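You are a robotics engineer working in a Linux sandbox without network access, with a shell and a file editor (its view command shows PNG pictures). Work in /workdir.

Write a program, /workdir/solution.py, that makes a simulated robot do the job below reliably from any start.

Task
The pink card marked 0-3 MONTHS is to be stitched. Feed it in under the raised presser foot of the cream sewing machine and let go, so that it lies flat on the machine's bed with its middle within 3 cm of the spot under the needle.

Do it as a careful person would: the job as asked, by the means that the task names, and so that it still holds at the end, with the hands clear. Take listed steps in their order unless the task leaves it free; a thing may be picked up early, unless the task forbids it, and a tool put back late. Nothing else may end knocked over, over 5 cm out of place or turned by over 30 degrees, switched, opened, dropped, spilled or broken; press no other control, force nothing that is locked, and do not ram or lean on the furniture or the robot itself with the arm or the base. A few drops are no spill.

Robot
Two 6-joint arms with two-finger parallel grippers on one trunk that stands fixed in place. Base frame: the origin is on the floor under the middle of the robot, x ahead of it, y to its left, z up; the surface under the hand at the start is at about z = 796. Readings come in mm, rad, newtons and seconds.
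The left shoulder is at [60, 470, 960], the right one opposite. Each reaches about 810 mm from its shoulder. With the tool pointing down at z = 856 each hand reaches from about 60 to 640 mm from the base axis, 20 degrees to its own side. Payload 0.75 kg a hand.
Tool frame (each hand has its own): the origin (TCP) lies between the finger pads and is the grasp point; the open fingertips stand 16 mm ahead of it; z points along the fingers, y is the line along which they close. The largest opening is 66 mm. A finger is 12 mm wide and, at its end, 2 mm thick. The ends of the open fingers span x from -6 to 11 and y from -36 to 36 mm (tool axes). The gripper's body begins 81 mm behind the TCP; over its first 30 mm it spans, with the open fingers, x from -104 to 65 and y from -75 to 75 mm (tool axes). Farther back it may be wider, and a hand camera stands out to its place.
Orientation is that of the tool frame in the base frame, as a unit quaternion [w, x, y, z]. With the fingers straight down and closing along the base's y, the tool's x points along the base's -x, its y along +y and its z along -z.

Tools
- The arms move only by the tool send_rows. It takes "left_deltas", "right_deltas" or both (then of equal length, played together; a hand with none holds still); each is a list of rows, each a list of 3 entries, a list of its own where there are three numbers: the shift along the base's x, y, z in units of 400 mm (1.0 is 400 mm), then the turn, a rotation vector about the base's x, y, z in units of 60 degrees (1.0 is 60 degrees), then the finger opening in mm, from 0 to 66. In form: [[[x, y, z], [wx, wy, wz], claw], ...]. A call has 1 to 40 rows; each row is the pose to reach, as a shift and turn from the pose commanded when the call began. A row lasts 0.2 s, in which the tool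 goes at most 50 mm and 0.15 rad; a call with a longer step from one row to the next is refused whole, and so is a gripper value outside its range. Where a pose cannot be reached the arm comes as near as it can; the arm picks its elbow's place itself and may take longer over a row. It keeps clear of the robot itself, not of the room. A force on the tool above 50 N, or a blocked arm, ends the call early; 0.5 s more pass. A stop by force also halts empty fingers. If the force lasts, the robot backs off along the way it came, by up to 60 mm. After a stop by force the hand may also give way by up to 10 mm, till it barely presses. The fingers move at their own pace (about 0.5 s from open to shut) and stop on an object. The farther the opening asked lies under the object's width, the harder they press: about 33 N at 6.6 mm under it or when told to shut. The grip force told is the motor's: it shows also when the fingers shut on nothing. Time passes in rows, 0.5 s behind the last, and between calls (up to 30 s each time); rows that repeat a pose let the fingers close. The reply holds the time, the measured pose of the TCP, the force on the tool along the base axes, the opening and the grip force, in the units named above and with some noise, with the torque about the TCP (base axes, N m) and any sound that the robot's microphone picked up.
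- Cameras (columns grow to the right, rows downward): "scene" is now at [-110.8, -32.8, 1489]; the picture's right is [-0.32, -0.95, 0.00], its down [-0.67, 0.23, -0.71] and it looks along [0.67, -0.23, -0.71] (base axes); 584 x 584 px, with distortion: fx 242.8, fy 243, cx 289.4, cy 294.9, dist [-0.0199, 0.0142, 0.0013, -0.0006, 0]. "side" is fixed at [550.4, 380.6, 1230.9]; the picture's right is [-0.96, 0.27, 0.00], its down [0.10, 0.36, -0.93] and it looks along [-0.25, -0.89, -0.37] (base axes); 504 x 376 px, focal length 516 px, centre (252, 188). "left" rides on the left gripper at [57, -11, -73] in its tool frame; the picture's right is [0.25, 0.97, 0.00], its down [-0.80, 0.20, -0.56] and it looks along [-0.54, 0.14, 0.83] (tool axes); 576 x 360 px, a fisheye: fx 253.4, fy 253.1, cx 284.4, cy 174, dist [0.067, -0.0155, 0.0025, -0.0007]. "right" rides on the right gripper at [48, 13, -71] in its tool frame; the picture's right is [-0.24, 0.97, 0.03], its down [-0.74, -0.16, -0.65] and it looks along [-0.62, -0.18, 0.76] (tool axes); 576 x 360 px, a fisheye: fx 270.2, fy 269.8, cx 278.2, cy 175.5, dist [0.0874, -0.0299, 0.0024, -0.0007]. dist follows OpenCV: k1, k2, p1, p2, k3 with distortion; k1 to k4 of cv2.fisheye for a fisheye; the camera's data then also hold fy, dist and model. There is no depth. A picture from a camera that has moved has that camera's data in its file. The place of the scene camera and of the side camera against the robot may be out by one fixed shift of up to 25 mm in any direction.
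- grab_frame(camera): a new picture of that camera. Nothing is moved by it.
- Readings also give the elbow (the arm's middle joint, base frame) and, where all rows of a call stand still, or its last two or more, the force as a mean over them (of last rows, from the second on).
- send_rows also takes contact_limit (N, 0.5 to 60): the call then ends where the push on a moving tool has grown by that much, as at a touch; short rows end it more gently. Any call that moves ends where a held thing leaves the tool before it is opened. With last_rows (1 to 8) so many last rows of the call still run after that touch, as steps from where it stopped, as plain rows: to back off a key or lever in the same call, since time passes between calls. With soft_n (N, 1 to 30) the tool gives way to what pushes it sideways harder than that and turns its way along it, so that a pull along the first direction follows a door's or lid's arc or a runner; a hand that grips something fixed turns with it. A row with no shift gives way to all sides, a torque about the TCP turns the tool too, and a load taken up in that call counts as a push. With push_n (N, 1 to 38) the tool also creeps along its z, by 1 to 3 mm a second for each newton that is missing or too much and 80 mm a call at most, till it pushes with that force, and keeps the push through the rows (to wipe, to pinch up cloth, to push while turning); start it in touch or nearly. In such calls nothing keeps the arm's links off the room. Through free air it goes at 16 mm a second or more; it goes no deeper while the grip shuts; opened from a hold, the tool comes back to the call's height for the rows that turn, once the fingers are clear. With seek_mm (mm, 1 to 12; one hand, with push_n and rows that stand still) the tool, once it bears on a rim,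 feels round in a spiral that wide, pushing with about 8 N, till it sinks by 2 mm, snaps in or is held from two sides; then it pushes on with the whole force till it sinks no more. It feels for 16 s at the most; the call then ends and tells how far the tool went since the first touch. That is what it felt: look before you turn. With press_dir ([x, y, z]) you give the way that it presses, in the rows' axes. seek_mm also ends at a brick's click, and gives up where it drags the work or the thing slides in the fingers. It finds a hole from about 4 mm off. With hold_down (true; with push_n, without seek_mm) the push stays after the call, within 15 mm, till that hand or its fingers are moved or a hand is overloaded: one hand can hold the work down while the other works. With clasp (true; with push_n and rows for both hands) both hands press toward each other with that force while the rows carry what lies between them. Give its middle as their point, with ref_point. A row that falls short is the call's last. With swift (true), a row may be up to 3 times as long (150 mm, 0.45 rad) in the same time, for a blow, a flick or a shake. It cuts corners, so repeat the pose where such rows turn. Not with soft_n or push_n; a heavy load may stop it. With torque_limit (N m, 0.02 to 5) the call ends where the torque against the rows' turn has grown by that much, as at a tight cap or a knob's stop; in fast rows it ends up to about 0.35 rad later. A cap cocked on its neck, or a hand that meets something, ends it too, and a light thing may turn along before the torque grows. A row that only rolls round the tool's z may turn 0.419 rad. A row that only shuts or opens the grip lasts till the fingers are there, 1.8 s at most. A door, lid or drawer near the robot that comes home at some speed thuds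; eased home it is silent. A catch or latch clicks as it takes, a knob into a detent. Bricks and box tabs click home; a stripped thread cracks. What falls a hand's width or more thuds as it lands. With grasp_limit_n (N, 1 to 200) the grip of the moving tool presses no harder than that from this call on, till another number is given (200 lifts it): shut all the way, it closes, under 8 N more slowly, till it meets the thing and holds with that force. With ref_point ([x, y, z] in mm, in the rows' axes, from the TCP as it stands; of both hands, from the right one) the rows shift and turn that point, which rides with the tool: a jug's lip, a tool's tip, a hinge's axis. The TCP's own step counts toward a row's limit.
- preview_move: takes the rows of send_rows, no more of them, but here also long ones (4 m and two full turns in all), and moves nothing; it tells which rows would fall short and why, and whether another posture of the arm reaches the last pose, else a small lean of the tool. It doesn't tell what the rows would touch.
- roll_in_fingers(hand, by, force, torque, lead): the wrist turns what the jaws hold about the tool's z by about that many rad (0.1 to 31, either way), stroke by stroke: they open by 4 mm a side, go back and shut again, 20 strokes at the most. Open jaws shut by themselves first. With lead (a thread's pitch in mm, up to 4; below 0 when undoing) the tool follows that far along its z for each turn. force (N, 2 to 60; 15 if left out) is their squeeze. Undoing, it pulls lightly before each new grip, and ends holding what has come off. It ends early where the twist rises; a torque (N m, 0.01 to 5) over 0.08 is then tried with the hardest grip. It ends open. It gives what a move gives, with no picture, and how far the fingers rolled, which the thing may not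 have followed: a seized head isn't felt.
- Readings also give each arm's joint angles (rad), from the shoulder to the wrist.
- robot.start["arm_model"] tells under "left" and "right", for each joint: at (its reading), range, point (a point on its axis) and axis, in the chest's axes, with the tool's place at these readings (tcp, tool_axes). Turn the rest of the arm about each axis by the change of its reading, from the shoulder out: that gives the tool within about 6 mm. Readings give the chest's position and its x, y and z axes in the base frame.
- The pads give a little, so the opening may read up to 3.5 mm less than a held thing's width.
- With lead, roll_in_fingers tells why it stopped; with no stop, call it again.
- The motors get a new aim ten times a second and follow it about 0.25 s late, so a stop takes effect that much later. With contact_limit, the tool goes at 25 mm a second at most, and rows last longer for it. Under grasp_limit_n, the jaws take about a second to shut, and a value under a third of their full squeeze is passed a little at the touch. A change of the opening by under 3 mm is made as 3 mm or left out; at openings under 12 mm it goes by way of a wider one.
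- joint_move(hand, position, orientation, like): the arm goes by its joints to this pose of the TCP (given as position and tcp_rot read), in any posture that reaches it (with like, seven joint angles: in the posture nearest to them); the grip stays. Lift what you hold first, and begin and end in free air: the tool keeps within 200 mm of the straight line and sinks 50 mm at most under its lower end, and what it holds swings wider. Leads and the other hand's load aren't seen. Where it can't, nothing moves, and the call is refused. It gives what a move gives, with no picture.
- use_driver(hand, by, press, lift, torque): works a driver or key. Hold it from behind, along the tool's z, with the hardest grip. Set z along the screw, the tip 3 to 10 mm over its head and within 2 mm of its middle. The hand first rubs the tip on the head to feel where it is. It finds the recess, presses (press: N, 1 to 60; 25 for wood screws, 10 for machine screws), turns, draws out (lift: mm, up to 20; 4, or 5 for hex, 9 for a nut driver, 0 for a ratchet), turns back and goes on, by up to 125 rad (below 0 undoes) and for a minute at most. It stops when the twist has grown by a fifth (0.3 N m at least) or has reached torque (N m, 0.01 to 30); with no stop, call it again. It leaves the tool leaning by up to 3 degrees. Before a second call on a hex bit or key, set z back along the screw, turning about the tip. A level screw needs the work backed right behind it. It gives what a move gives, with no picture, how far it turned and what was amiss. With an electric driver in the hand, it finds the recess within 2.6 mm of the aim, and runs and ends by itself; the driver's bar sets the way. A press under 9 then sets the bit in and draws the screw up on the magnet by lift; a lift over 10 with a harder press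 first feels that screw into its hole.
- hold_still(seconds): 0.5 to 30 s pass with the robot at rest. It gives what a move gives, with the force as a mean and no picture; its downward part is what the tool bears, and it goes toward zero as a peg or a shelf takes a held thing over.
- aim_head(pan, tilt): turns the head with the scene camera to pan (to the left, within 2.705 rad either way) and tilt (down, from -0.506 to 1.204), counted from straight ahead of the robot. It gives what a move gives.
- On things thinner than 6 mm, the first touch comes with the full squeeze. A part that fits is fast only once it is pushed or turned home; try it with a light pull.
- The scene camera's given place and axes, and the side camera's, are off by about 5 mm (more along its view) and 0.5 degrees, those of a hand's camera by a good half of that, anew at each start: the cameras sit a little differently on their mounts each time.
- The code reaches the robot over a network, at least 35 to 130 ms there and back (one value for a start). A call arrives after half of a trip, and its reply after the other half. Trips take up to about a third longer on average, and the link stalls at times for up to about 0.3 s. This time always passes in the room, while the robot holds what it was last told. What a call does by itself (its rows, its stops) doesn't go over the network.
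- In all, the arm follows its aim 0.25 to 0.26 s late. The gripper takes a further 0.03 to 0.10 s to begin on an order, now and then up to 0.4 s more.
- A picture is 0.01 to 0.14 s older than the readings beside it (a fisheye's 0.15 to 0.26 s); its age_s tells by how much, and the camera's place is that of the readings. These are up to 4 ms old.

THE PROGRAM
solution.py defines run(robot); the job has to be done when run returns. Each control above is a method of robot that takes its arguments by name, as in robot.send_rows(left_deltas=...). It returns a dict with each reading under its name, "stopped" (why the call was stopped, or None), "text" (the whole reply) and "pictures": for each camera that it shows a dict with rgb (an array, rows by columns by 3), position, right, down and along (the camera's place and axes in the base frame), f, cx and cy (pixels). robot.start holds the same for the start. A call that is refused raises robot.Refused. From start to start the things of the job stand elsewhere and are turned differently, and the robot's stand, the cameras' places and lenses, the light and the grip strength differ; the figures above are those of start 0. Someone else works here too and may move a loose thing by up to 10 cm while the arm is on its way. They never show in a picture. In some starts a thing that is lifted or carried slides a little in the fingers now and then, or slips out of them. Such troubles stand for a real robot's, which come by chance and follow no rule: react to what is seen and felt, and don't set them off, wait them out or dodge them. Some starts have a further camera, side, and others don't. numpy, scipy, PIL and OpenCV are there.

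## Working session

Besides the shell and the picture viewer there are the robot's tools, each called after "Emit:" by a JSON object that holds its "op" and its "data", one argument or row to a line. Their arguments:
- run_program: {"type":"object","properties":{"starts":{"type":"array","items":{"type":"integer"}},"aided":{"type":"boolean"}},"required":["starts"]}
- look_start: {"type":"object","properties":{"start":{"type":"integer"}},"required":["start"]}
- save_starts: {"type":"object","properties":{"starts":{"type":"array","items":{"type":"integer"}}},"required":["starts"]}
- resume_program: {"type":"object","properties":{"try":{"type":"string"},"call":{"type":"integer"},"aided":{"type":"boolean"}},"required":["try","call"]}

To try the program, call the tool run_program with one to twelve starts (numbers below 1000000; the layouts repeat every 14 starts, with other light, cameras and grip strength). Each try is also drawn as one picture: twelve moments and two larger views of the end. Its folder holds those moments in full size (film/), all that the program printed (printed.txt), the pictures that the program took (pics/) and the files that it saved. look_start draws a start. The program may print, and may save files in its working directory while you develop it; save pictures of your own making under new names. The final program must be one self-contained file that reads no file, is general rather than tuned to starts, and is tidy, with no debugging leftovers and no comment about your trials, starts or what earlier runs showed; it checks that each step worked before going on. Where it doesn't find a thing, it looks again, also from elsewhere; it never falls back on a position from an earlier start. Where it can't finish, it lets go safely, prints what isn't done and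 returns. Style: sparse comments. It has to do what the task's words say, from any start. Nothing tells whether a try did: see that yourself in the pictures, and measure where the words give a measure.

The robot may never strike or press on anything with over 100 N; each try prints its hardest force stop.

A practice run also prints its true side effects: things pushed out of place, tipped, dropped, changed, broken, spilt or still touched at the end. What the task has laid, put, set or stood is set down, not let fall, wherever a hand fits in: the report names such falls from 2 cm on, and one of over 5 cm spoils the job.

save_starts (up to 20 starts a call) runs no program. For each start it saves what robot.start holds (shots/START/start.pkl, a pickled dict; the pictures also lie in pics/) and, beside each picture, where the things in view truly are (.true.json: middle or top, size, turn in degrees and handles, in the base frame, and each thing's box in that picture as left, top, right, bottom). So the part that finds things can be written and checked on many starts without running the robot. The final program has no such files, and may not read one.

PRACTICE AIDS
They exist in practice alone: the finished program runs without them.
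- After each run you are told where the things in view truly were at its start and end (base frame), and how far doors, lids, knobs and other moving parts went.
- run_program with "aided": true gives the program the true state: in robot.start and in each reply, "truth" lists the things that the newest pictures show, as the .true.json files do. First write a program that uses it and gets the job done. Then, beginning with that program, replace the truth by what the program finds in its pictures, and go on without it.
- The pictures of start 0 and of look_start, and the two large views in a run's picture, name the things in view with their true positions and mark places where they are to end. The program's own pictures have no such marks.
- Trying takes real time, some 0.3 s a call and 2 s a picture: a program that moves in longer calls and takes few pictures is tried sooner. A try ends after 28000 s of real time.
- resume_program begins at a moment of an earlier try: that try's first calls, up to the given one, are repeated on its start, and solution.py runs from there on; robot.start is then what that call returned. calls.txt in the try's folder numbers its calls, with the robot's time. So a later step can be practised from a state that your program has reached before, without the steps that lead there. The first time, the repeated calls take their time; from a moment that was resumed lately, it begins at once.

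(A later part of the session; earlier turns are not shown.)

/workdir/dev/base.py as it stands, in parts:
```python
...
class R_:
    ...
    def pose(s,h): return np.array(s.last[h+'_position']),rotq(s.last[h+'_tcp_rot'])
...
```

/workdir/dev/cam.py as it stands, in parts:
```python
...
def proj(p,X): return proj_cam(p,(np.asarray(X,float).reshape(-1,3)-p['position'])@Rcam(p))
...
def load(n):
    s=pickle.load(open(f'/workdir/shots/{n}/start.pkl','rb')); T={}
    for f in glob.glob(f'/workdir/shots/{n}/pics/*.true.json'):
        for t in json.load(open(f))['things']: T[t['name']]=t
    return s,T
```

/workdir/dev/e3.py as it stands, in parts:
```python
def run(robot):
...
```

```bash
cd /workdir/dev && cat > col.py <<'E'
from cam import *
from scipy.spatial.transform import Rotation as Rot
tiles=[]
for n in range(40):
    s,T=load(n);p=s['pictures']['scene']
    t={t['name']:t for t in json.load(open(f'../shots/{n}/pics/000_scene.true.json'))['things']}
    b=T['sewing machine bed'];sc=b['size'][0]/160.7;Rz=Rot.from_euler('z',b['yaw']+90,degrees=True).as_matrix()
    rel=lambda k:((np.array(T[k]['centre'])-b['top'])@Rz/sc).round()[:2] if k in T else None
    if 'box' in t.get('store card',{}):
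        l,tp,r,bt=t['store card']['box'];cx,cy=(l+r)//2,(tp+bt)//2
        c=np.median(p['rgb'][cy-3:cy+4,cx-4:cx+2].reshape(-1,3),0);w=np.median(p['rgb'][tp:cy,l-14:l-3].reshape(-1,3),0)
        if n<28: print(n,c,np.log(c[[0,2]]/c[1]).round(2),np.log(w[[0,2]]/w[1]).round(2),rel('store card'),rel('fabric shaver'),rel('sewing machine needle bar'),rel('sewing machine'))
    uv=proj(p,(np.array(b['top'])+T['store card']['centre'])/2+[0,0,40])[0]
    S=2*np.linalg.norm(p['position']-b['top'])/p['f']/3.6
    tiles.append(cv2.warpAffine(p['rgb'][...,::-1],np.array([[S,0,150-S*uv[0]],[0,S,125-S*uv[1]]]),(300,250),flags=cv2.INTER_CUBIC))
cv2.imwrite('../m1.png',np.vstack([np.hstack(tiles[i:i+6]) for i in range(16,40,6)]))
for n in range(0,40,3):
    s,T=load(n);o=[]
    for h in('right','left'):
        p=s['pictures'][h];q=s[h+'_tcp_rot'];Rt=Rot.from_quat([*q[1:],q[0]]).as_matrix()
        o+=[((p['position']-s[h+'_position'])@Rt).round(),(p['along']@Rt).round(2),p['f']]
    print(n,*o)
E
python3 col.py
```

```text
0 [239. 165. 187.] [0.37 0.13] [ 0.25 -0.34] [-181.  266.] [ 83. 269.] [-2. 19.] [ 10. -94.]
1 [253. 169. 173.] [0.4  0.02] [ 0.15 -0.36] [-61. 217.] None None None
2 [176.5 106.  115.5] [0.51 0.09] [ 0.2  -0.51] [ -4. 260.] [ 90. 305.] None [ 10. -95.]
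3 [254. 181. 195.] [0.34 0.07] [ 0.17 -0.36] [-169.  192.] None [-2. 19.] [ 10. -95.]
4 [169. 105. 109.] [0.48 0.04] [ 0.34 -0.37] [-100.  322.] [ 92. 256.] [-1. 19.] [ 10. -94.]
5 [233. 166. 165.] [ 0.34 -0.01] [ 0.17 -0.55] [-98. 226.] None [-2. 19.] [ 10. -94.]
6 [236. 151. 166.] [0.45 0.09] [ 0.22 -0.71] [-105.  145.] [105. 272.] [-1. 19.] [ 10. -94.]
7 [161.  104.  106.5] [0.44 0.02] [ 0.2  -0.19] [-45. 249.] None [-2. 19.] [ 10. -95.]
8 [247. 183. 186.] [0.3  0.02] [ 0.18 -0.47] [-171.  229.] [150. 256.] None [  9. -95.]
9 [166.  106.5 124. ] [0.44 0.15] [ 0.18 -0.3 ] [-37. 202.] None None [ 10. -95.]
10 [162.5 101.  103. ] [0.48 0.02] [ 0.13 -0.62] [-58. 200.] None [-1. 18.] [ 10. -95.]
11 [171. 116. 133.] [0.39 0.14] [ 0.17 -0.26] [-31. 242.] None None None
12 [221. 141. 159.] [0.45 0.12] [ 0.19 -0.69] [-175.  196.] [144. 261.] [-1. 19.] [ 11. -94.]
13 [244.5 170.  179. ] [0.36 0.05] [ 0.17 -0.17] [-62. 250.] None None None
14 [241. 157. 178.] [0.43 0.13] [ 0.15 -0.31] [-181.  266.] [ 83. 269.] None [ 10. -94.]
15 [242. 164. 170.] [0.39 0.04] [ 0.08 -0.48] [-61. 217.] None None None
16 [103.  52.  53.] [0.68 0.02] [ 0.56 -0.3 ] [ -4. 260.] [ 90. 305.] None [ 10. -95.]
17 [204.  129.5 140. ] [0.45 0.08] [ 0.29 -0.38] [-169.  192.] None [-2. 19.] [ 10. -95.]
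18 [227. 136. 148.] [0.51 0.08] [ 0.16 -0.89] [-100.  322.] [ 92. 256.] [-1. 19.] [ 10. -94.]
19 [202. 135. 134.] [ 0.4  -0.01] [ 0.19 -0.3 ] [-98. 225.] None [-2. 18.] [ 10. -95.]
20 [194.5 117.  121. ] [0.51 0.03] [ 0.22 -0.84] [-105.  145.] None [-1. 19.] [ 10. -94.]
21 [127.  73.  85.] [0.55 0.15] [ 0.15 -0.34] [-45. 249.] None [-2. 19.] [ 10. -95.]
22 [235. 157. 177.] [0.4  0.12] [ 0.4  -0.25] [-171.  230.] [150. 257.] [-2. 19.] [  9. -94.]
23 [215.5 127.  141. ] [0.53 0.1 ] [ 0.31 -0.17] [-37. 202.] None [-2. 19.] [ 10. -95.]
24 [189.5 121.  121.5] [0.45 0.  ] [ 0.26 -0.57] [-58. 200.] None [-1. 18.] [ 10. -95.]
25 [228. 161. 160.] [ 0.35 -0.01] [ 0.23 -0.64] [-31. 242.] [ 83. 286.] None None
26 [236.  133.  139.5] [0.57 0.05] [ 0.39 -0.38] [-175.  196.] [144. 261.] [-1. 19.] [ 11. -94.]
27 [153.  104.5 112. ] [0.38 0.07] [ 0.12 -0.21] [-62. 250.] None [-2. 19.] None
0 [ 48.  13. -71.] [-0.62 -0.18  0.76] 270.2 [ 57. -12. -74.] [-0.54  0.14  0.83] 253.4
3 [ 49.  13. -71.] [-0.51 -0.17  0.84] 266.0 [ 49. -17. -69.] [-0.5   0.18  0.85] 279.2
6 [ 48.   6. -69.] [-0.54 -0.1   0.83] 261.8 [ 52. -21. -72.] [-0.53  0.13  0.84] 263.7
9 [ 51.  16. -70.] [-0.6  -0.2   0.77] 251.5 [ 48. -16. -70.] [-0.52  0.15  0.84] 245.7
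12 [ 53.  16. -71.] [-0.65 -0.11  0.76] 271.2 [ 51. -10. -69.] [-0.63  0.1   0.77] 276.3
15 [ 48.  15. -72.] [-0.52 -0.19  0.83] 246.4 [ 47. -19. -73.] [-0.63  0.2   0.75] 275.4
18 [ 54.   8. -69.] [-0.56 -0.18  0.81] 262.4 [ 52. -10. -69.] [-0.64  0.13  0.76] 254.9
21 [ 51.  15. -71.] [-0.53 -0.12  0.84] 258.7 [ 56. -14. -75.] [-0.6   0.14  0.79] 268.4
24 [ 50.   9. -74.] [-0.53 -0.11  0.84] 267.1 [ 56. -10. -72.] [-0.58  0.13  0.8 ] 276.8
27 [ 45.   9. -69.] [-0.53 -0.13  0.84] 248.4 [ 48. -14. -73.] [-0.59  0.2   0.78] 261.3
30 [ 54.  15. -74.] [-0.53 -0.11  0.84] 281.5 [ 51. -17. -69.] [-0.57  0.09  0.82] 248.6
33 [ 50.   6. -71.] [-0.63 -0.16  0.76] 259.1 [ 48. -18. -71.] [-0.52  0.16  0.84] 242.3
36 [ 47.  10. -69.] [-0.58 -0.18  0.8 ] 256.5 [ 47. -19. -74.] [-0.5   0.15  0.85] 247.3
39 [ 53.  11. -74.] [-0.62 -0.19  0.76] 237.7 [ 46. -16. -71.] [-0.59  0.22  0.78] 250.5
```

View /workdir/m1.png

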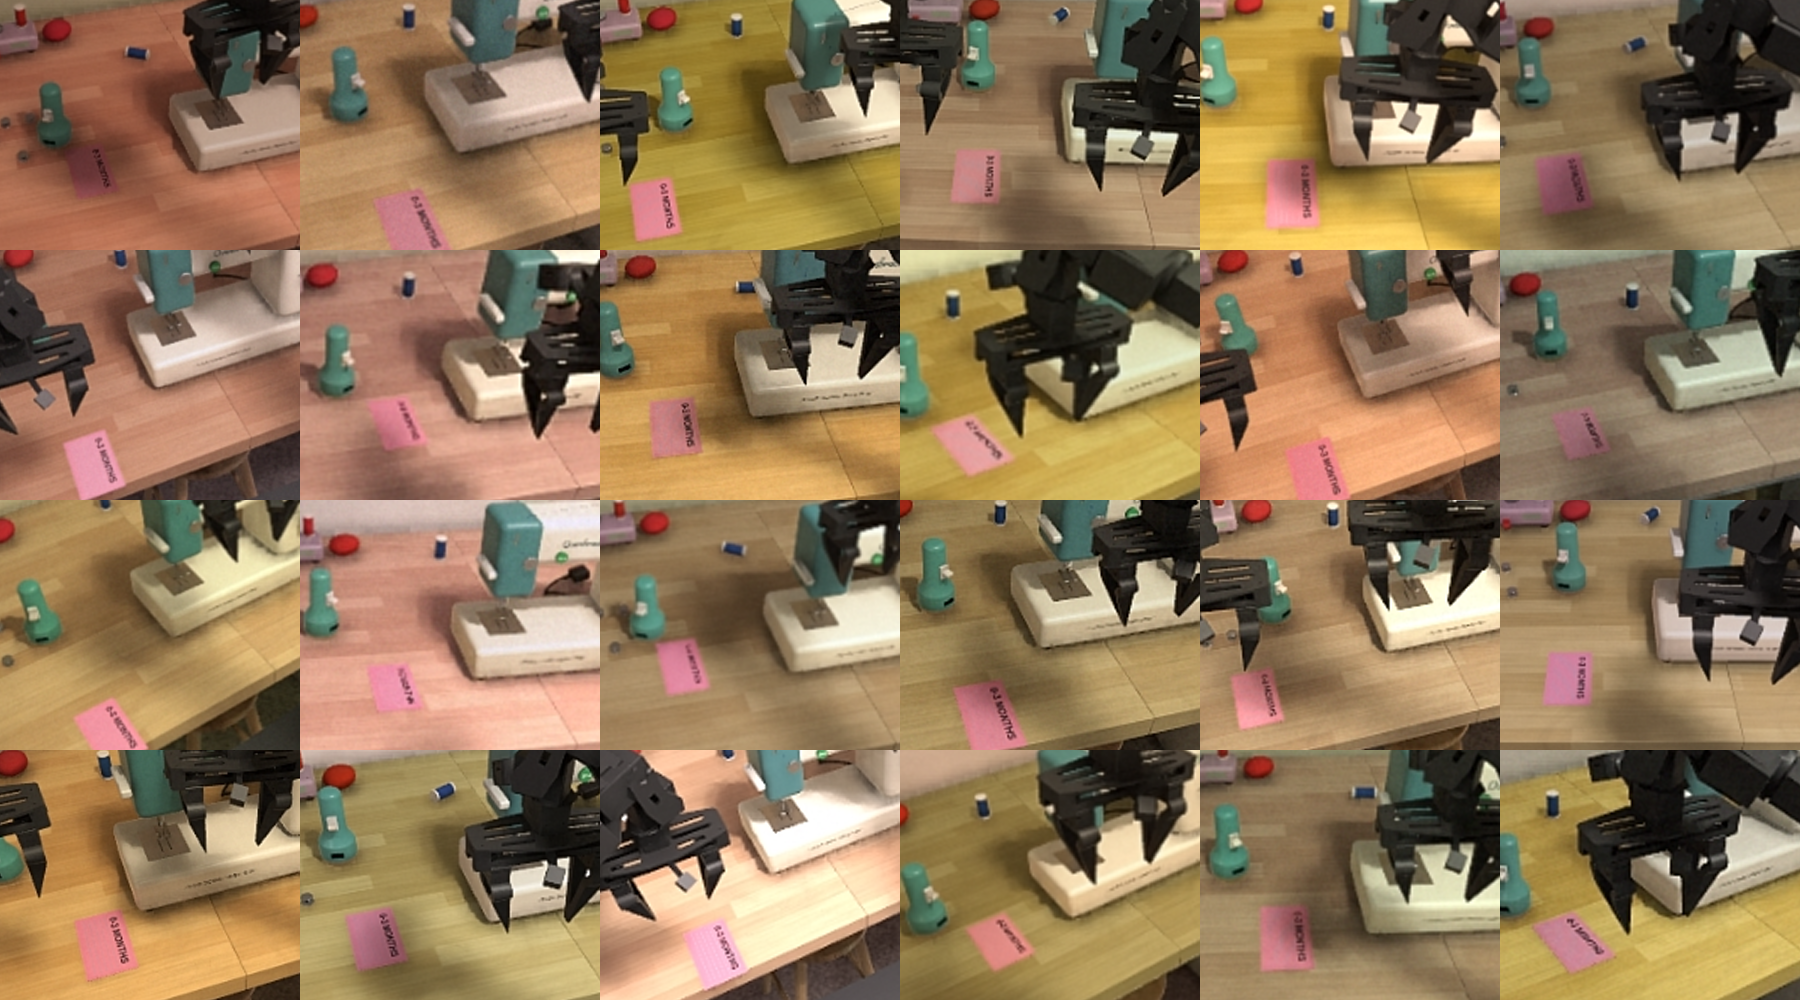

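```bash
cd /workdir/dev && cat > p1_view.py <<'E'
"""Slide the pink card over the bench's edge, take it by its faces and feed it under the presser foot."""
import copy
import itertools

import cv2
import numpy as np
from scipy import ndimage
from scipy.optimize import least_squares
from scipy.spatial.transform import Rotation

UP = np.array([0.0, 0.0, 1.0])


class Setback(Exception):
    """A step did not work; the scene has to be looked at again."""


def unit(v):
    return v / np.maximum(np.linalg.norm(v, axis=-1, keepdims=True), 1e-9)


def turn_z(degrees):
    return Rotation.from_euler("z", degrees, degrees=True).as_matrix()


def turn_by(degrees):
    return Rotation.from_rotvec(degrees, degrees=True).as_matrix()


def heading(v):
    return np.degrees(np.arctan2(v[1], v[0]))


def wrap(degrees, period=360):
    return (degrees + period / 2) % period - period / 2


def box_distance(local, half):
    """Signed distance of points from a box about the origin."""
    over = np.abs(local) - half
    return np.linalg.norm(np.maximum(over, 0), axis=-1) + np.minimum(over.max(-1), 0)


class Place:
    """A level frame: an origin and a heading in degrees."""

    def __init__(self, origin, yaw):
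        self.origin, self.yaw, self.axes = np.array(origin, float), float(yaw), turn_z(yaw)

    def local(self, points):
        return (points - self.origin) @ self.axes

    def world(self, points):
        return self.origin + np.asarray(points, float) @ self.axes.T


# ---------------------------------------------------------------- cameras

class View:
    """A picture with its lens model and pose."""

    def __init__(self, picture):
        self.rgb = np.asarray(picture["rgb"], np.float32)
        self.origin = np.array(picture["position"], float)
        self.axes = np.array([picture["right"], picture["down"], picture["along"]], float).T
        self.focal = np.array([picture["f"], picture.get("fy", picture["f"])], float)
        self.centre = np.array([picture["cx"], picture["cy"]], float)
        self.dist = np.array(picture.get("dist", np.zeros(5)), float)
        self.fisheye = picture.get("model") == "fisheye"

    def moved(self, shift, turn=(0, 0, 0), about=None):
        view, rot = copy.copy(self), turn_by(turn)
        about = self.origin if about is None else about
        view.origin, view.axes = about + shift + rot @ (self.origin - about), rot @ self.axes
        return view

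    def _distort(self, m):
        k, r2 = self.dist, (m * m).sum(-1, keepdims=True)
        if self.fisheye:
            return m * (1 + r2 * (k[0] + r2 * (k[1] + r2 * (k[2] + r2 * k[3]))))
        tangent = k[[3, 2]]
        return m * (1 + r2 * (k[0] + r2 * (k[1] + r2 * k[4])) + 2 * (m @ tangent)[..., None]) + r2 * tangent

    def pixels(self, points):
        c = (np.asarray(points, float) - self.origin) @ self.axes
        if self.fisheye:
            m = unit(c[..., :2]) * np.minimum(np.arccos(unit(c)[..., 2:]), 1.5)
        else:
            m = c[..., :2] / np.maximum(c[..., 2:], 1.0)
        return self._distort(m) * self.focal + self.centre

    def rays(self, pixels):
        seen = (np.asarray(pixels, float) - self.centre) / self.focal
        m = seen.copy()
        for _ in range(12):
            m += 0.85 * (seen - self._distort(m))
        r = np.linalg.norm(m, axis=-1, keepdims=True)
        parts = [unit(m) * np.sin(r), np.cos(r)] if self.fisheye else [m, np.ones_like(r)]
        return unit(np.concatenate(parts, -1)) @ self.axes.T

    def on_level(self, pixels, z):
        rays = self.rays(pixels)
        return self.origin + rays * (z - self.origin[2]) / np.minimum(rays[..., 2:], -0.02)

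    def shows(self, pixels, margin=2):
        size = np.array(self.rgb.shape[1::-1])
        return ((pixels >= margin) & (pixels <= size - 1 - margin)).all(-1)

    def colours(self, pixels):
        """Colours at a grid of pixel places."""
        return cv2.remap(self.rgb, np.float32(pixels), None, cv2.INTER_LINEAR, borderMode=cv2.BORDER_REPLICATE)

    def chroma(self):
        """Log ratios of red and of blue to green."""
        log = np.log(cv2.GaussianBlur(self.rgb, (0, 0), 0.9) + 8)
        return log[..., 0] - log[..., 1], log[..., 2] - log[..., 1]


def blobs(mask, least):
    mask = cv2.morphologyEx(np.uint8(mask), cv2.MORPH_OPEN, np.ones((3, 3), np.uint8))
    found = cv2.findContours(mask, cv2.RETR_EXTERNAL, cv2.CHAIN_APPROX_NONE)[0]
    return [np.float32(c[:, 0]) for c in found if cv2.contourArea(c) >= least]


def sharpen_outline(view, contour):
    """Sub-pixel rim of a blob, and which of its points may only be where something dark hides it."""
    smooth = ndimage.gaussian_filter1d(contour, 1.5, axis=0, mode="wrap")
    along = unit(np.roll(smooth, -2, 0) - np.roll(smooth, 2, 0))
    out = along[:, ::-1] * [1, -1] * np.sign(cv2.contourArea(contour, True))
    keep = slice(None, None, 1 + len(contour) // 200)
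    points, out = smooth[keep], out[keep]
    steps = np.arange(-2.5, 3.6, 0.5)
    strip = view.colours(points[:, None] + steps[:, None] * out[:, None])
    inner, outer = strip[:, :2].mean(1), strip[:, -2:].mean(1)
    # Brightness counts less than hue, because of print and shadows.
    axis, grey = inner - outer, unit(inner)
    axis -= 0.9 * grey * (axis * grey).sum(1, keepdims=True)
    share = np.einsum("nsc,nc->ns", strip - outer[:, None], axis) / (((inner - outer) * axis).sum(1)[:, None] + 1e-3)
    rim = points + out * (steps[0] - 0.25 + 0.5 * np.clip(share, -0.2, 1.2).sum(1))[:, None]
    hidden = (outer[:, 0] < 0.45 * np.median(inner[:, 0])) | ~view.shows(points, 3)
    return rim, hidden
E
cat > calib.py <<'E'
from p1_view import *
from cam import load
data=[];tiles=[]
for n in range(40):
    s,T=load(n);b=T['sewing machine bed'];sc=b['size'][0]/160.7;c=T['store card']
    M=Place(Place(b['top'],b['yaw']+90).world(np.array([-1.6,18.8,0])*sc),b['yaw']+90)
    C=Place(np.array(c['centre'])+[0,0,1],c['yaw'])
    for cam in('scene','side'):
        if cam not in s['pictures']: continue
        v=View(s['pictures'][cam]);a,bb=v.chroma()
        B=[k for k in blobs((a>.2)&(bb>-.09),40) if np.linalg.norm(v.on_level(k.mean(0),C.origin[2])-C.origin)<90]
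        if not B: continue
        rim,hid=sharpen_outline(v,max(B,key=len))
        f=least_squares(lambda x:np.r_[box_distance(C.local(v.moved(x[:3],x[3:]).on_level(rim,C.origin[2]))[:,:2],np.array([60,36])*sc)/3,x[:3]/12,x[3:]/.3],np.zeros(6),loss='soft_l1')
        rms=3*np.sqrt(np.mean(f.fun[:-6]**2))
        if rms>1.5: continue
        v=v.moved(f.x[:3],f.x[3:])
        H=[k for k in blobs((a<-.15)&(bb>-.3),100) if cv2.pointPolygonTest(k,tuple(v.pixels(M.world([0,0,140*sc]))),False)>0]
        if not H: continue
        print(n,cam,f.x.round(1),round(rms,2))
        data.append((v,M,sc,H[0],cam))
import pickle;pickle.dump(data,open('calib.pkl','wb'))
E
python3 calib.py | head -60
```

```text
0 side [-15.7 -12.9   1.4   0.1   0.   -0.1] 0.29
1 side [-18.6  -4.   -3.2   0.1   0.1  -0.1] 0.44
3 scene [ -9.3 -12.9   1.4  -0.1   0.1  -0.1] 0.38
4 side [-13.   -2.3   2.7  -0.   -0.1  -0.2] 0.36
7 side [-12.3   5.2   3.4  -0.1   0.   -0.1] 1.47
8 scene [-11.8 -10.9   7.6  -0.1   0.1   0. ] 0.58
9 scene [19.   3.9 -0.8 -0.   0.   0.1] 1.11
10 side [-12.4  -3.8   4.6   0.    0.   -0. ] 1.17
11 side [10.  16.8  3.3  0.   0.   0.1] 0.65
13 scene [-0.4 14.3  5.   0.  -0.1  0. ] 1.0
14 scene [13.9 11.8 -7.9  0.   0.2  0. ] 0.67
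15 scene [-0.5 -0.  19.6 -0.   0.  -0. ] 1.28
16 scene [-1.6 20.3  9.2  0.  -0.1  0. ] 1.41
17 scene [16.6  1.1  2.1 -0.   0.   0.1] 0.45
17 side [ 8.2 -8.1  5.  -0.1  0.2 -0. ] 1.08
18 scene [  9.8 -15.4  21.5  -0.1  -0.1  -0.1] 0.92
18 side [15.8 -1.9 10.3  0.  -0.  -0. ] 0.35
19 scene [-16.2   3.1   6.    0.   -0.1  -0.1] 0.91
19 side [-17.2   4.8   2.4  -0.1   0.   -0.1] 1.18
20 scene [ -7.2 -14.8  21.8  -0.2  -0.   -0. ] 0.94
21 side [-13.4  -3.5   7.6  -0.1   0.1  -0.1] 1.01
22 scene [ -7.8 -16.3   1.3  -0.1   0.   -0. ] 0.28
23 scene [ 10.7   8.  -10.1   0.    0.1   0.1] 1.28
26 scene [20.2  5.   3.1  0.1 -0.  -0. ] 0.38
27 scene [ 0.3 -5.5 -5.8 -0.1  0.1 -0. ] 0.79
27 side [ 1.2  3.2 -4.6 -0.2  0.   0.1] 0.83
28 scene [-7.5  2.4 21.6  0.  -0.1 -0.1] 0.48
28 side [-5.3  4.9  3.9  0.3  0.  -0. ] 0.94
29 scene [38.9 -0.6 -6.3  0.   0.1 -0. ] 0.82
29 side [11.5 -3.2 -1.1  0.  -0.1  0.1] 0.93
30 side [ 7.3 13.7 -1.2  0.1 -0.1  0. ] 0.38
31 scene [ -8.3 -13.3   8.6  -0.1   0.1  -0.1] 0.61
32 side [ -6.2 -11.6   6.6   0.1  -0.   -0.1] 0.38
33 scene [-17.5 -11.4  10.5   0.   -0.   -0.3] 0.6
33 side [ -8.9 -11.1   1.3  -0.2  -0.   -0.3] 1.4
34 scene [-24.4 -15.6  13.2  -0.1   0.   -0.1] 0.58
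35 side [ 14.8 -12.1   4.    0.2   0.1   0.1] 1.36
38 scene [23.5  3.6  0.2 -0.  -0.1  0.1] 1.04
```

```bash
cd /workdir/dev && cat > calib2.py <<'E'
from p1_view import *
import pickle
D=pickle.load(open('calib.pkl','rb'))
def sil(v,M,sc,box,pts):
    lo,hi,r=box[:3],box[3:6],box[6]
    P=M.world(np.array(list(itertools.product(*zip(lo+r,hi-r))))*sc)
    z=unit(P.mean(0)-v.origin);x=unit(np.cross(z,UP));A=np.c_[x,np.cross(z,x),z];d=np.linalg.norm(P.mean(0)-v.origin)
    f=lambda q:(q@A)[:,:2]/(q@A)[:,2:]*d
    h=cv2.convexHull(np.float32(f(P-v.origin)))
    return np.array([-cv2.pointPolygonTest(h,tuple(p),True) for p in f(v.rays(pts))])-r*sc
O=[]
for v,M,sc,H,cam in D:
    rim,hid=sharpen_outline(v,H);O.append((v,M,sc,rim[::3]))
f=least_squares(lambda x:np.concatenate([sil(v,M,sc,x,p) for v,M,sc,p in O]),[-40.,-30,70,60,35,200,10],loss='cauchy',f_scale=3,diff_step=1e-3)
print(f.x.round(1),np.median(abs(f.fun)))
g=np.stack(np.meshgrid(np.arange(100,-100,-.5),np.arange(100,-100,-.5),indexing='ij'),-1)
def avg(fn,sel): return np.median([v.colours(v.pixels(M.world(fn(g)*sc))) for v,M,sc,H,cam in D if sel(v,cam)],0)
A=[avg(lambda g:np.dstack([g,0*g[...,0]]),lambda v,c:c=='side' and v.origin[1]>0),avg(lambda g:np.dstack([g,0*g[...,0]]),lambda v,c:c=='scene'),avg(lambda g:np.dstack([g[...,1],0*g[...,0],g[...,0]+50]),lambda v,c:c=='side' and v.origin[1]>0)]
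for a in A:
    for i in range(0,400,40):
        for j in range(0,400,40): cv2.circle(a,(i,j),1,(255,0,0) if 200 in(i,j) else (0,255,0),-1)
cv2.imwrite('../m1.png',np.hstack(A)[...,::-1])
E
python3 calib2.py
```

```text
[-33.7 -23.1  75.3  53.   28.9 201.7  -1. ] 4.0712696310442595[ WARN:0@2.508] global loadsave.cpp:1063 imwrite_ Unsupported depth image for selected encoder is fallbacked to CV_8U.
```

View /workdir/m1.png

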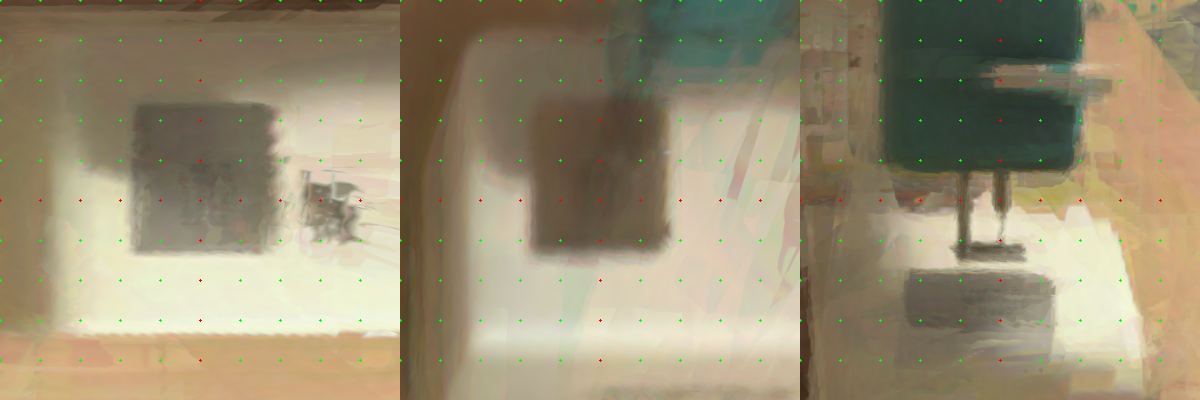

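```bash
cd /workdir/dev && cat > calib3.py <<'E'
from p1_view import *
import pickle
D=[d for d in pickle.load(open('calib.pkl','rb')) if d[4]=='scene']
u,w=np.meshgrid(np.arange(-120,-320,-1.),np.arange(600,-200,-2.),indexing='ij');A=[]
for v,M,sc,H,cam in D[:20]:
    a=v.colours(v.pixels(M.world(np.dstack([u,w,0*u-65.8])*sc)))
    l=np.log(a+10);st=np.linalg.norm(np.median(l[4:]-l[:-4],1),axis=1)
    pk=[i for i in range(1,len(st)-1) if st[i]>=st[max(0,i-5):i+6].max() and st[i]>.04]
    o=M.local(v.origin)/sc
    e=[-122-i for i in pk]
    print([(x,round(float(st[i]),2)) for x,i in zip(e,pk)],'t',round((o[2]+65.8)*(e[0]-e[1])/(e[1]-o[0]),1) if len(e)>1 else None)
    A.append(a)
cv2.imwrite('../m1.png',np.uint8(np.vstack([np.hstack(A[i:i+4]) for i in range(0,20,4)]))[...,::-1])
E
python3 calib3.py
```

```text
[(-162, 0.06), (-226, 0.45), (-252, 0.83), (-314, 0.05)] t 85.0
[(-160, 0.05), (-225, 0.47), (-247, 1.02), (-279, 0.07), (-286, 0.05), (-297, 0.07)] t 104.7
[(-163, 0.05), (-227, 0.33), (-250, 0.73)] t 92.6
[(-225, 0.27), (-256, 0.57)] t 39.8
[(-227, 0.43), (-247, 0.95), (-277, 0.06), (-295, 0.05)] t 34.6
[(-166, 0.05), (-232, 0.41), (-266, 0.18), (-278, 0.61)] t 67.4
[(-162, 0.04), (-229, 0.43), (-249, 0.91), (-280, 0.06), (-301, 0.05)] t 111.2
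[(-163, 0.04), (-227, 0.4), (-249, 0.95), (-290, 0.06), (-308, 0.07)] t 93.9
[(-161, 0.05), (-228, 0.64), (-249, 1.0), (-266, 0.04), (-275, 0.04), (-285, 0.08), (-304, 0.06)] t 109.5
[(-225, 0.17), (-255, 0.68), (-310, 0.06)] t 39.8
[(-164, 0.06), (-230, 0.56), (-249, 0.87), (-275, 0.1), (-296, 0.04), (-309, 0.26)] t 119.8
[(-161, 0.04), (-225, 0.47), (-246, 0.88), (-281, 0.08), (-297, 0.06), (-306, 0.05)] t 102.1
[(-224, 0.18), (-249, 0.59), (-301, 0.05), (-316, 0.04)] t 34.9
[(-165, 0.04), (-230, 0.31), (-246, 0.77), (-270, 0.07), (-279, 0.08), (-290, 0.07), (-314, 0.04)] t 110.7
[(-223, 0.33), (-252, 0.12), (-262, 0.6)] t 33.8
[(-163, 0.04), (-227, 0.43), (-248, 1.05), (-283, 0.04), (-310, 0.04)] t 105.0
[(-223, 0.26), (-256, 0.1), (-271, 0.57)] t 34.9
[(-161, 0.05), (-227, 0.52), (-249, 1.01), (-294, 0.05), (-300, 0.06), (-312, 0.05)] t 93.6
[(-224, 0.27), (-254, 0.73), (-308, 0.05)] t 39.7
[(-163, 0.06), (-228, 0.63), (-251, 1.5), (-278, 0.04), (-289, 0.08), (-296, 0.05), (-305, 0.05), (-314, 0.07)] t 97.7
```

View /workdir/m1.png

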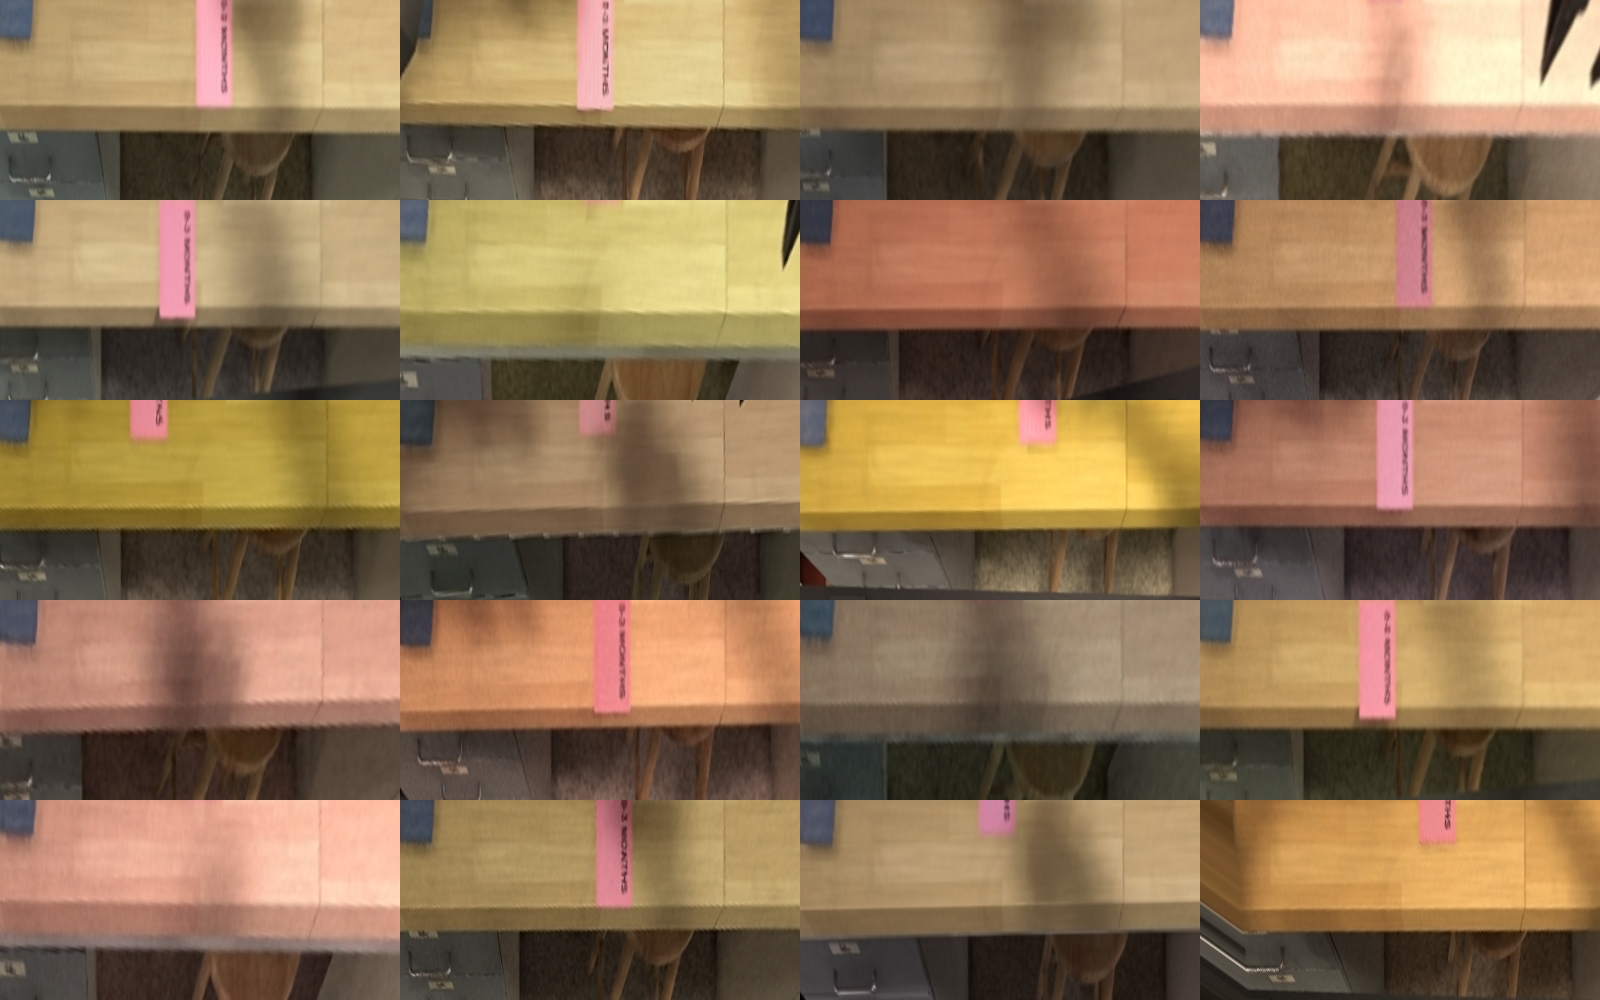

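```bash
cd /workdir/dev && cat > p2_find.py <<'E'


# ---------------------------------------------------------------- finding things
# Proportions in mm at scale 1; the scale itself is measured in each run.

CARD = np.array([60.0, 36.0])       # half length and half width
CARD_THICK = 2.4
BENCH_HEIGHT = 810.0                # only a first guess of the scale is taken from it
BED_HEIGHT = 65.8
PLATE = np.array([37.5, 33.0])      # the needle plate, halves
PLATE_BEHIND = 11.5                 # its middle lies this far behind the needle
HEAD_MIDDLE = np.array([10.0, 3.0, 140.0])
BED_FRONT, BED_LEFT = 69.5, 66.5    # from the needle to the bed's sides
CORNERS = np.array([[1, 1], [-1, 1], [-1, -1], [1, -1]])


def rectangle(half):
    return np.c_[CORNERS * half, np.zeros(4)]


class Outline:
    """A four-cornered shape fitted to rim points; shape(x) gives its corners, x is expected within spread of 0."""

    def __init__(self, view, rim, hidden, shape, spread, thick=0.0, first=None):
        rays, spread = view.rays(rim), np.array(spread, float)

        def gaps(x):
            corners = shape(x) - view.origin
            after = np.roll(corners, -1, 0)
            normals = unit(np.cross(corners, after))
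            normals *= -np.sign(normals @ corners.mean(0))[:, None]
            rise = thick * np.abs(normals[:, 2]) / np.linalg.norm(corners + after, axis=1)
            return (rays @ normals.T - rise).max(1) * view.focal[0]

        def errors(x, width):
            gap = gaps(x)
            gap = np.sign(gap) * width * np.sqrt(np.log1p((gap / width) ** 2))
            return np.r_[gap * np.where(hidden & (gap < 0), 0.3, 1.0), x / spread]

        x = np.zeros(len(spread)) if first is None else first
        for width in (12.0, 3.0, 0.8):
            x = least_squares(errors, x, args=(width,), x_scale=spread, max_nfev=25).x
        self.x, gap = x, gaps(x)
        near = 1.0 + len(rim) / 250
        corners = shape(x)
        share = np.linspace(0.05, 0.95, 10)[:, None]
        marks = view.pixels(corners[:, None] * (1 - share) + np.roll(corners, -1, 0)[:, None] * share)
        apart = np.linalg.norm(marks[:, :, None] - rim, axis=-1)
        self.sides = ((apart < 1.2 + near) & (np.abs(gap) < near)).any(-1).mean(-1)
        self.score = self.sides.mean() - 2 * np.mean(gap > 2 * near)
        self.pinned = min(self.sides[0::2].max(), self.sides[1::2].max()) >= 0.35


def pink_rims(view, fits):
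    """Rims of the pink blobs that pass the test fits(contour), cut out at several colour levels."""
    red, blue = view.chroma()
    bright = cv2.GaussianBlur(view.rgb[..., 0], (0, 0), 0.9)
    seen = set()
    for low_red, low_blue in itertools.product((0.17, 0.27, 0.4), (-0.17, -0.09, -0.02, 0.06)):
        mask = (red > low_red) & (red < 1.15) & (blue > low_blue) & (blue < red) & (bright > 40)
        mask &= bright > 0.45 * cv2.dilate(bright * mask, np.ones((15, 15), np.uint8))
        mask = cv2.morphologyEx(np.uint8(mask), cv2.MORPH_CLOSE, np.ones((3, 3), np.uint8))
        for contour in blobs(mask, 60):
            key = cv2.boundingRect(contour)
            if key not in seen and fits(contour):
                seen.add(key)
                yield sharpen_outline(view, contour)


def flat_box(view, pixels, z):
    """Middle and heading, length and width of what the pixels cover on a level."""
    middle, (a, b), angle = cv2.minAreaRect(np.float32(view.on_level(pixels, z)[:, :2]))
    return Place([*middle, z], wrap(angle + 90 * (b > a), 180)), max(a, b), min(a, b)


def has_print(view, card, scale):
    grid = np.stack(np.meshgrid(np.linspace(-45, 45, 24), np.linspace(-27, 27, 19), [0.0], indexing="ij"), -1)
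    bands = view.colours(view.pixels(card.world(grid[:, :, 0] * scale)))[..., 0].mean(0)
    return bands.min() < 0.93 * np.median(bands)


def find_card(view, z, scale, free_size=False, guess=None):
    """The card as it lies flat at height z: (fit, place, scale), or None."""
    slack, found = 1.6 if free_size else 1.25, []

    def fits(contour):
        box, length, width = flat_box(view, contour, z)
        return (150 < box.origin[0] < 1200 and abs(box.origin[1]) < 1000
                and 50 < length / scale < 125 * slack and 25 < width / scale < 75 * slack)

    for rim, hidden in pink_rims(view, fits):
        box, length, _ = flat_box(view, rim, z)
        size = length / (2 * CARD[0]) if free_size else scale
        near = guess is not None and np.linalg.norm(guess.origin - box.origin) < 60
        for first in [box] + [Place([*guess.origin[:2], z], guess.yaw)] * near if near else [box]:
            def place(x):
                return Place(first.origin + [x[0], x[1], 0], first.yaw + x[2])

            fit = Outline(view, rim, hidden, lambda x: place(x).world(rectangle(CARD * (size + x[3]))),
                          [30, 30, 30, 0.2 if free_size else 0.004], CARD_THICK)
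            if fit.pinned and (not free_size or has_print(view, place(fit.x), size + fit.x[3])):
                found.append((fit, place(fit.x), size + fit.x[3]))
    return max(found, key=lambda f: f[0].score, default=None)


def find_bench(view, card):
    """The bench's front edge near the card, as a frame whose x points in over the top."""
    depth, width = np.meshgrid(np.arange(90.0, -420, -1), np.linspace(-380, 380, 77), indexing="ij")

    def steps(yaw):
        frame = Place(card.origin - UP * CARD_THICK / 2, yaw)
        pixels = view.pixels(frame.world(np.dstack([depth, width, 0 * depth])))
        log = np.log(view.colours(pixels) + 10)
        usable = view.shows(pixels) & (view.on_level(pixels, DECK_TOP)[..., 0] > DECK_FRONT + 20)
        step = np.median((log[:-4] - log[4:]) * usable[4:, :, None], axis=1)
        return np.linalg.norm(step, axis=1), step.sum(1), frame

    yaw = max(np.arange(-20, 20.1, 1.0), key=lambda a: steps(a)[0].max())
    yaw = max(yaw + np.arange(-1, 1.1, 0.2), key=lambda a: (steps(a)[0] ** 2).sum())
    size, darker, frame = steps(yaw)
    strongest = int(size.argmax())
    if size[strongest] < 0.2:
        return None
    # The strongest step is mostly the lower edge of the front face; the top's edge is the first step before it.
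    peaks = (size == ndimage.maximum_filter1d(size, 13)) & (size > 0.1) & (darker > 0)
    top = next((i for i in range(max(strongest - 65, 0), strongest) if peaks[i]), strongest)
    return Place(frame.world([depth[top + 2, 0], 0, 0]), yaw)


def find_plate(view, machine, scale, reach, turns):
    """Search round the expected place for the dark needle plate on the light bed: (contrast, machine)."""
    step, found = 1.5, []
    span = np.arange(-reach - 50, reach + 50.1, step)
    grid = np.dstack([*np.meshgrid(span, span, indexing="ij"), np.zeros((len(span),) * 2)])
    for turn in turns:
        frame = Place(machine.world([PLATE_BEHIND * scale, 0, 0]), machine.yaw + turn)
        log = np.log(view.colours(view.pixels(frame.world(grid * scale))).min(-1) + 10)
        contrasts = []
        for axis, sign in itertools.product((0, 1), (1, -1)):
            strips = ndimage.uniform_filter(log, np.roll([3, int(1.7 * PLATE[1 - axis] / step)], axis))
            outer, inner = (np.roll(strips, -sign * round((PLATE[axis] + d) / step), axis) for d in (4, -4))
            contrasts.append(outer - inner)
        score = np.tanh(np.array(contrasts) / 0.4)
        score = 0.5 * (score.mean(0) + np.sort(score, 0)[1]) - 2 * (np.abs(grid).max(-1) > reach)
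        best = np.unravel_index(score.argmax(), score.shape)
        found.append((score[best], Place(frame.world((grid[best] - [PLATE_BEHIND, 0, 0]) * scale), frame.yaw)))
    return max(found, key=lambda f: f[0])


def plate_corners(machine, scale):
    return machine.world((rectangle(PLATE) + [PLATE_BEHIND, 0, 0]) * scale)


def plate_rim(view, machine, scale, reach):
    """Points where the picture turns lighter across the plate's expected sides."""
    corners = plate_corners(machine, scale)
    share = np.linspace(0.1, 0.9, 20)[:, None]
    marks = view.pixels(corners[:, None] * (1 - share) + np.roll(corners, -1, 0)[:, None] * share)
    out = unit(np.gradient(marks, axis=1))[..., ::-1] * [1, -1]
    marks, out = marks.reshape(-1, 2), out.reshape(-1, 2)
    out *= np.sign(((marks - marks.mean(0)) * out).sum(1, keepdims=True))
    steps = np.arange(-reach, reach + 0.1, 0.2)
    grey = view.colours(marks[:, None] + steps[:, None] * out[:, None]).mean(-1)
    rise = ndimage.gaussian_filter1d(grey, 4, axis=1, order=1, mode="nearest")
    rim = marks + steps[rise.argmax(1)][:, None] * out
    return rim[(rise.max(1) > 0.25 * np.median(rise.max(1))) & view.shows(rim)]


def teal_blobs(view):
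    red, blue = view.chroma()
    return blobs((red < -0.16) & (blue > 0.7 * red) & (blue < 0.2) & (view.rgb[..., 1] > 30), 60)


def find_machine(view, bench, scale):
    """The spot under the needle, from the teal head and the needle plate under it."""
    z, found = bench.origin[2] + BED_HEIGHT * scale, []
    for contour in teal_blobs(view):
        middle = view.on_level((contour.min(0) + contour.max(0)) / 2, z + HEAD_MIDDLE[2] * scale)
        if 50 < bench.local(middle)[0] < 550:
            guess = Place(middle - bench.axes @ HEAD_MIDDLE * scale, bench.yaw)
            found.append(find_plate(view, guess, scale, 45, range(-18, 19, 6)))
    contrast, machine = max(found, key=lambda f: f[0], default=(0, None))
    if contrast < 0.35:
        return None

    def place(x):
        return Place(machine.origin + [x[0], x[1], 0], bench.yaw + x[2])

    rim = plate_rim(view, machine, scale, 2.0)
    fit = Outline(view, rim, np.zeros(len(rim), bool), lambda x: plate_corners(place(x), scale), [10, 10, 3])
    return place(fit.x)
E
cat > t_scene.py <<'E'
import sys,time
exec(open('p1_view.py').read()+open('p2_find.py').read());DECK_TOP=833;DECK_FRONT=182
from cam import load
for n in map(int,sys.argv[1:]):
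    s,T=load(n);b=T['sewing machine bed'];sc=b['size'][0]/160.7;c=T['store card']
    M=Place(Place(b['top'],b['yaw']+90).world(np.array([-1.6,18.8,0])*sc),b['yaw']+90)
    v=View(s['pictures']['scene']);t=time.time()
    f=find_card(v,860,1.06,True)
    if not f: print(n,'no card');continue
    k=f[2]/(v.origin[2]-860);z=BENCH_HEIGHT*k*v.origin[2]/(1+BENCH_HEIGHT*k);S=z/BENCH_HEIGHT
    g=find_card(v,z,S);card=g[1];t1=time.time()
    B=find_bench(v,card);t2=time.time();m=find_machine(v,B,S)
    tr=lambda X:M.local(np.array(c['centre'])+(X-card.origin)*sc/S)
    print(n,'%.2f %.2f'%(f[0].score,g[0].score),'s %.3f'%(S/sc),(card.origin-c['centre']).round(),'yaw %.1f %.1f'%(wrap(card.yaw-c['yaw'],180),B.yaw-M.yaw),'edge %.1f'%(tr(B.origin)[0]/sc),m and (tr(m.origin).round(1)[:2],round(m.yaw-M.yaw,1)),'%.1f %.1f %.1f'%(t1-t,t2-t1,time.time()-t2))
E
python3 t_scene.py $(seq 0 39)
```

```text
0 1.00 1.00 s 1.003 [ 8. 12.  2.] yaw -0.4 -0.2 edge -226.0 None 1.0 1.1 0.1
1 1.00 1.00 s 0.996 [ 39.  -0. -17.] yaw 0.5 0.2 edge -232.9 (array([ 5.2, -5.4]), 1.0) 0.2 1.1 0.1
2 1.00 1.00 s 0.989 [  3.   5. -15.] yaw -0.5 -0.6 edge -232.8 (array([-2.3, -4.4]), -0.7) 0.5 1.2 0.1
3 1.00 1.00 s 1.006 [16. 13. -6.] yaw 0.3 0.0 edge -226.9 (array([-2.5,  0.8]), 0.6) 0.4 1.3 0.1
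4 1.00 1.00 s 1.001 [23.  3. -7.] yaw -0.4 -0.2 edge -227.9 None 0.2 1.1 0.0
5 1.00 1.00 s 0.978 [ 22.   4. -18.] yaw 0.4 0.2 edge -231.6 (array([106.1, 666.3]), 0.4) 0.3 1.2 0.1
6 1.00 1.00 s 0.990 [ 8. 10. -7.] yaw -0.2 -0.2 edge -228.1 (array([-0.2, -1.5]), 0.1) 0.4 1.2 0.1
7 1.00 1.00 s 0.994 [15.  1. -3.] yaw 0.5 0.6 edge -226.9 (array([ 88. , 675.6]), -1.5) 0.9 1.2 0.1
8 1.00 1.00 s 0.996 [14. 12. -8.] yaw -0.4 -0.6 edge -225.5 (array([-0.5, -2.2]), -0.8) 1.0 1.1 0.0
9 1.00 1.00 s 1.013 [-14.  -7.  -3.] yaw 0.0 -0.2 edge -226.6 (array([-3.1,  2.8]), -0.2) 0.4 1.2 0.1
10 1.00 1.00 s 1.002 [22. -5. -9.] yaw -1.0 -0.6 edge -227.3 (array([ 77.3, -47. ]), -1.4) 0.3 1.1 0.1
11 1.00 1.00 s 1.006 [ -0. -12.  -2.] yaw -0.5 -0.2 edge -222.8 (array([-41.8,  45.5]), -1.6) 0.7 1.1 0.1
12 1.00 1.00 s 0.996 [  3.  22. -15.] yaw 0.3 0.2 edge -227.5 (array([ 83.3, -47.1]), -1.9) 1.4 1.1 0.1
13 1.00 1.00 s 0.987 [  5. -17. -11.] yaw 0.3 -0.2 edge -228.1 (array([ 3.8, -3.2]), 0.8) 0.7 1.1 0.1
14 1.00 1.00 s 1.009 [-10. -13.   7.] yaw 0.1 -0.2 edge -226.7 (array([-5.4,  5.6]), 0.5) 0.6 1.0 0.1
15 1.00 1.00 s 0.999 [ -4.   2. -14.] yaw 0.2 -0.2 edge -231.4 (array([ 2. , -3.9]), 0.1) 0.1 1.2 0.1
16 1.00 1.00 s 1.004 [ -4. -19.  -3.] yaw 0.1 0.0 edge -227.4 (array([-0.3,  0.1]), 0.4) 1.1 1.2 0.1
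17 1.00 1.00 s 1.006 [-12.  -3.  -6.] yaw -0.2 0.2 edge -226.9 (array([ 1.8, -2.6]), 0.4) 1.4 1.2 0.1
18 1.00 1.00 s 0.990 [-15.  17. -16.] yaw 0.4 0.2 edge -228.3 (array([ 3.6, -5.2]), 0.5) 0.6 1.2 0.1
19 1.00 1.00 s 0.991 [17. -2. -7.] yaw 0.6 0.8 edge -229.1 (array([ 32.1, -27.6]), 1.4) 0.3 1.1 0.1
20 1.00 1.00 s 0.987 [ -1.  16. -10.] yaw 0.2 0.2 edge -229.4 (array([ 5.4, -2.7]), -2.9) 0.6 1.1 0.1
21 1.00 1.00 s 0.994 [ 5. 14. -3.] yaw 0.6 0.6 edge -228.7 (array([ 96.6, -13.9]), 4.4) 1.2 1.2 0.1
22 1.00 1.00 s 0.998 [12. 18. -6.] yaw 0.0 -0.0 edge -226.4 (array([0.9, 0.6]), 0.1) 2.4 1.1 0.0
23 1.00 1.00 s 1.011 [  7. -16.  -4.] yaw 0.3 0.6 edge -226.9 (array([0.4, 2. ]), 1.1) 0.7 1.2 0.1
24 1.00 1.00 s 0.999 [ 24.  21. -11.] yaw 0.0 -0.4 edge -228.6 (array([ 92.2, -56.2]), 3.4) 0.4 1.3 0.1
25 1.00 1.00 s 0.992 [ 24.   8. -15.] yaw -0.3 -0.2 edge -232.7 None 0.2 1.2 0.1
26 1.00 1.00 s 1.005 [-17.  -5.  -8.] yaw 0.3 0.6 edge -228.0 (array([ 1.7, -0.9]), -0.3) 0.9 1.2 0.1
27 1.00 1.00 s 1.014 [-3.  8. 11.] yaw -0.9 -0.0 edge -220.8 (array([-2.8,  9.3]), 1.4) 0.8 1.2 0.1
28 1.00 1.00 s 0.984 [  2.  -0. -13.] yaw 0.6 0.0 edge -226.9 (array([-2.1,  2.1]), 0.7) 0.3 1.2 0.1
29 1.00 1.00 s 1.009 [-20.  -5.  -6.] yaw 0.2 -0.6 edge -225.7 (array([-3.2,  3.9]), 0.3) 0.6 1.3 0.1
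30 1.00 1.00 s 1.014 [-2. -9.  6.] yaw -0.4 0.0 edge -225.1 (array([-3.2,  4.8]), 1.4) 1.1 1.3 0.2
31 1.00 1.00 s 1.000 [ 13.  14. -12.] yaw 0.1 0.2 edge -227.3 (array([ 2.5, -1.8]), 0.2) 0.4 1.2 0.1
32 1.00 1.00 s 0.999 [10. 16. -9.] yaw 0.0 0.0 edge -228.2 None 0.5 1.2 0.1
33 1.00 1.00 s 0.990 [14. 13. -8.] yaw 0.4 1.0 edge -227.2 (array([-17. ,   2.9]), -3.0) 1.2 1.3 0.1
34 1.00 1.00 s 0.990 [21. 17. -7.] yaw 0.4 0.2 edge -229.0 (array([-0.1, -1.1]), 0.4) 0.2 1.2 0.1
35 1.00 1.00 s 1.003 [-12.  -1.   5.] yaw 0.3 0.6 edge -230.7 (array([ 89.4, 669.4]), 1.8) 1.0 1.3 0.1
36 1.00 1.00 s 1.001 [ 30. -15.  -4.] yaw -0.8 -0.4 edge -226.3 (array([-3. ,  2.3]), -0.5) 1.1 1.2 0.1
37 1.00 1.00 s 0.985 [ 27.   4. -26.] yaw -0.7 0.2 edge -236.0 (array([111.7, -64.6]), 0.1) 0.4 1.2 0.1
38 1.00 1.00 s 1.009 [-21.  -4.  -3.] yaw -0.3 -0.2 edge -223.5 (array([-2.4,  2.1]), 0.6) 0.4 1.2 0.1
39 1.00 1.00 s 0.995 [ 32.   6. -12.] yaw -0.4 -0.2 edge -230.3 (array([-64.4,  22. ]), 1.0) 0.4 1.2 0.1
```

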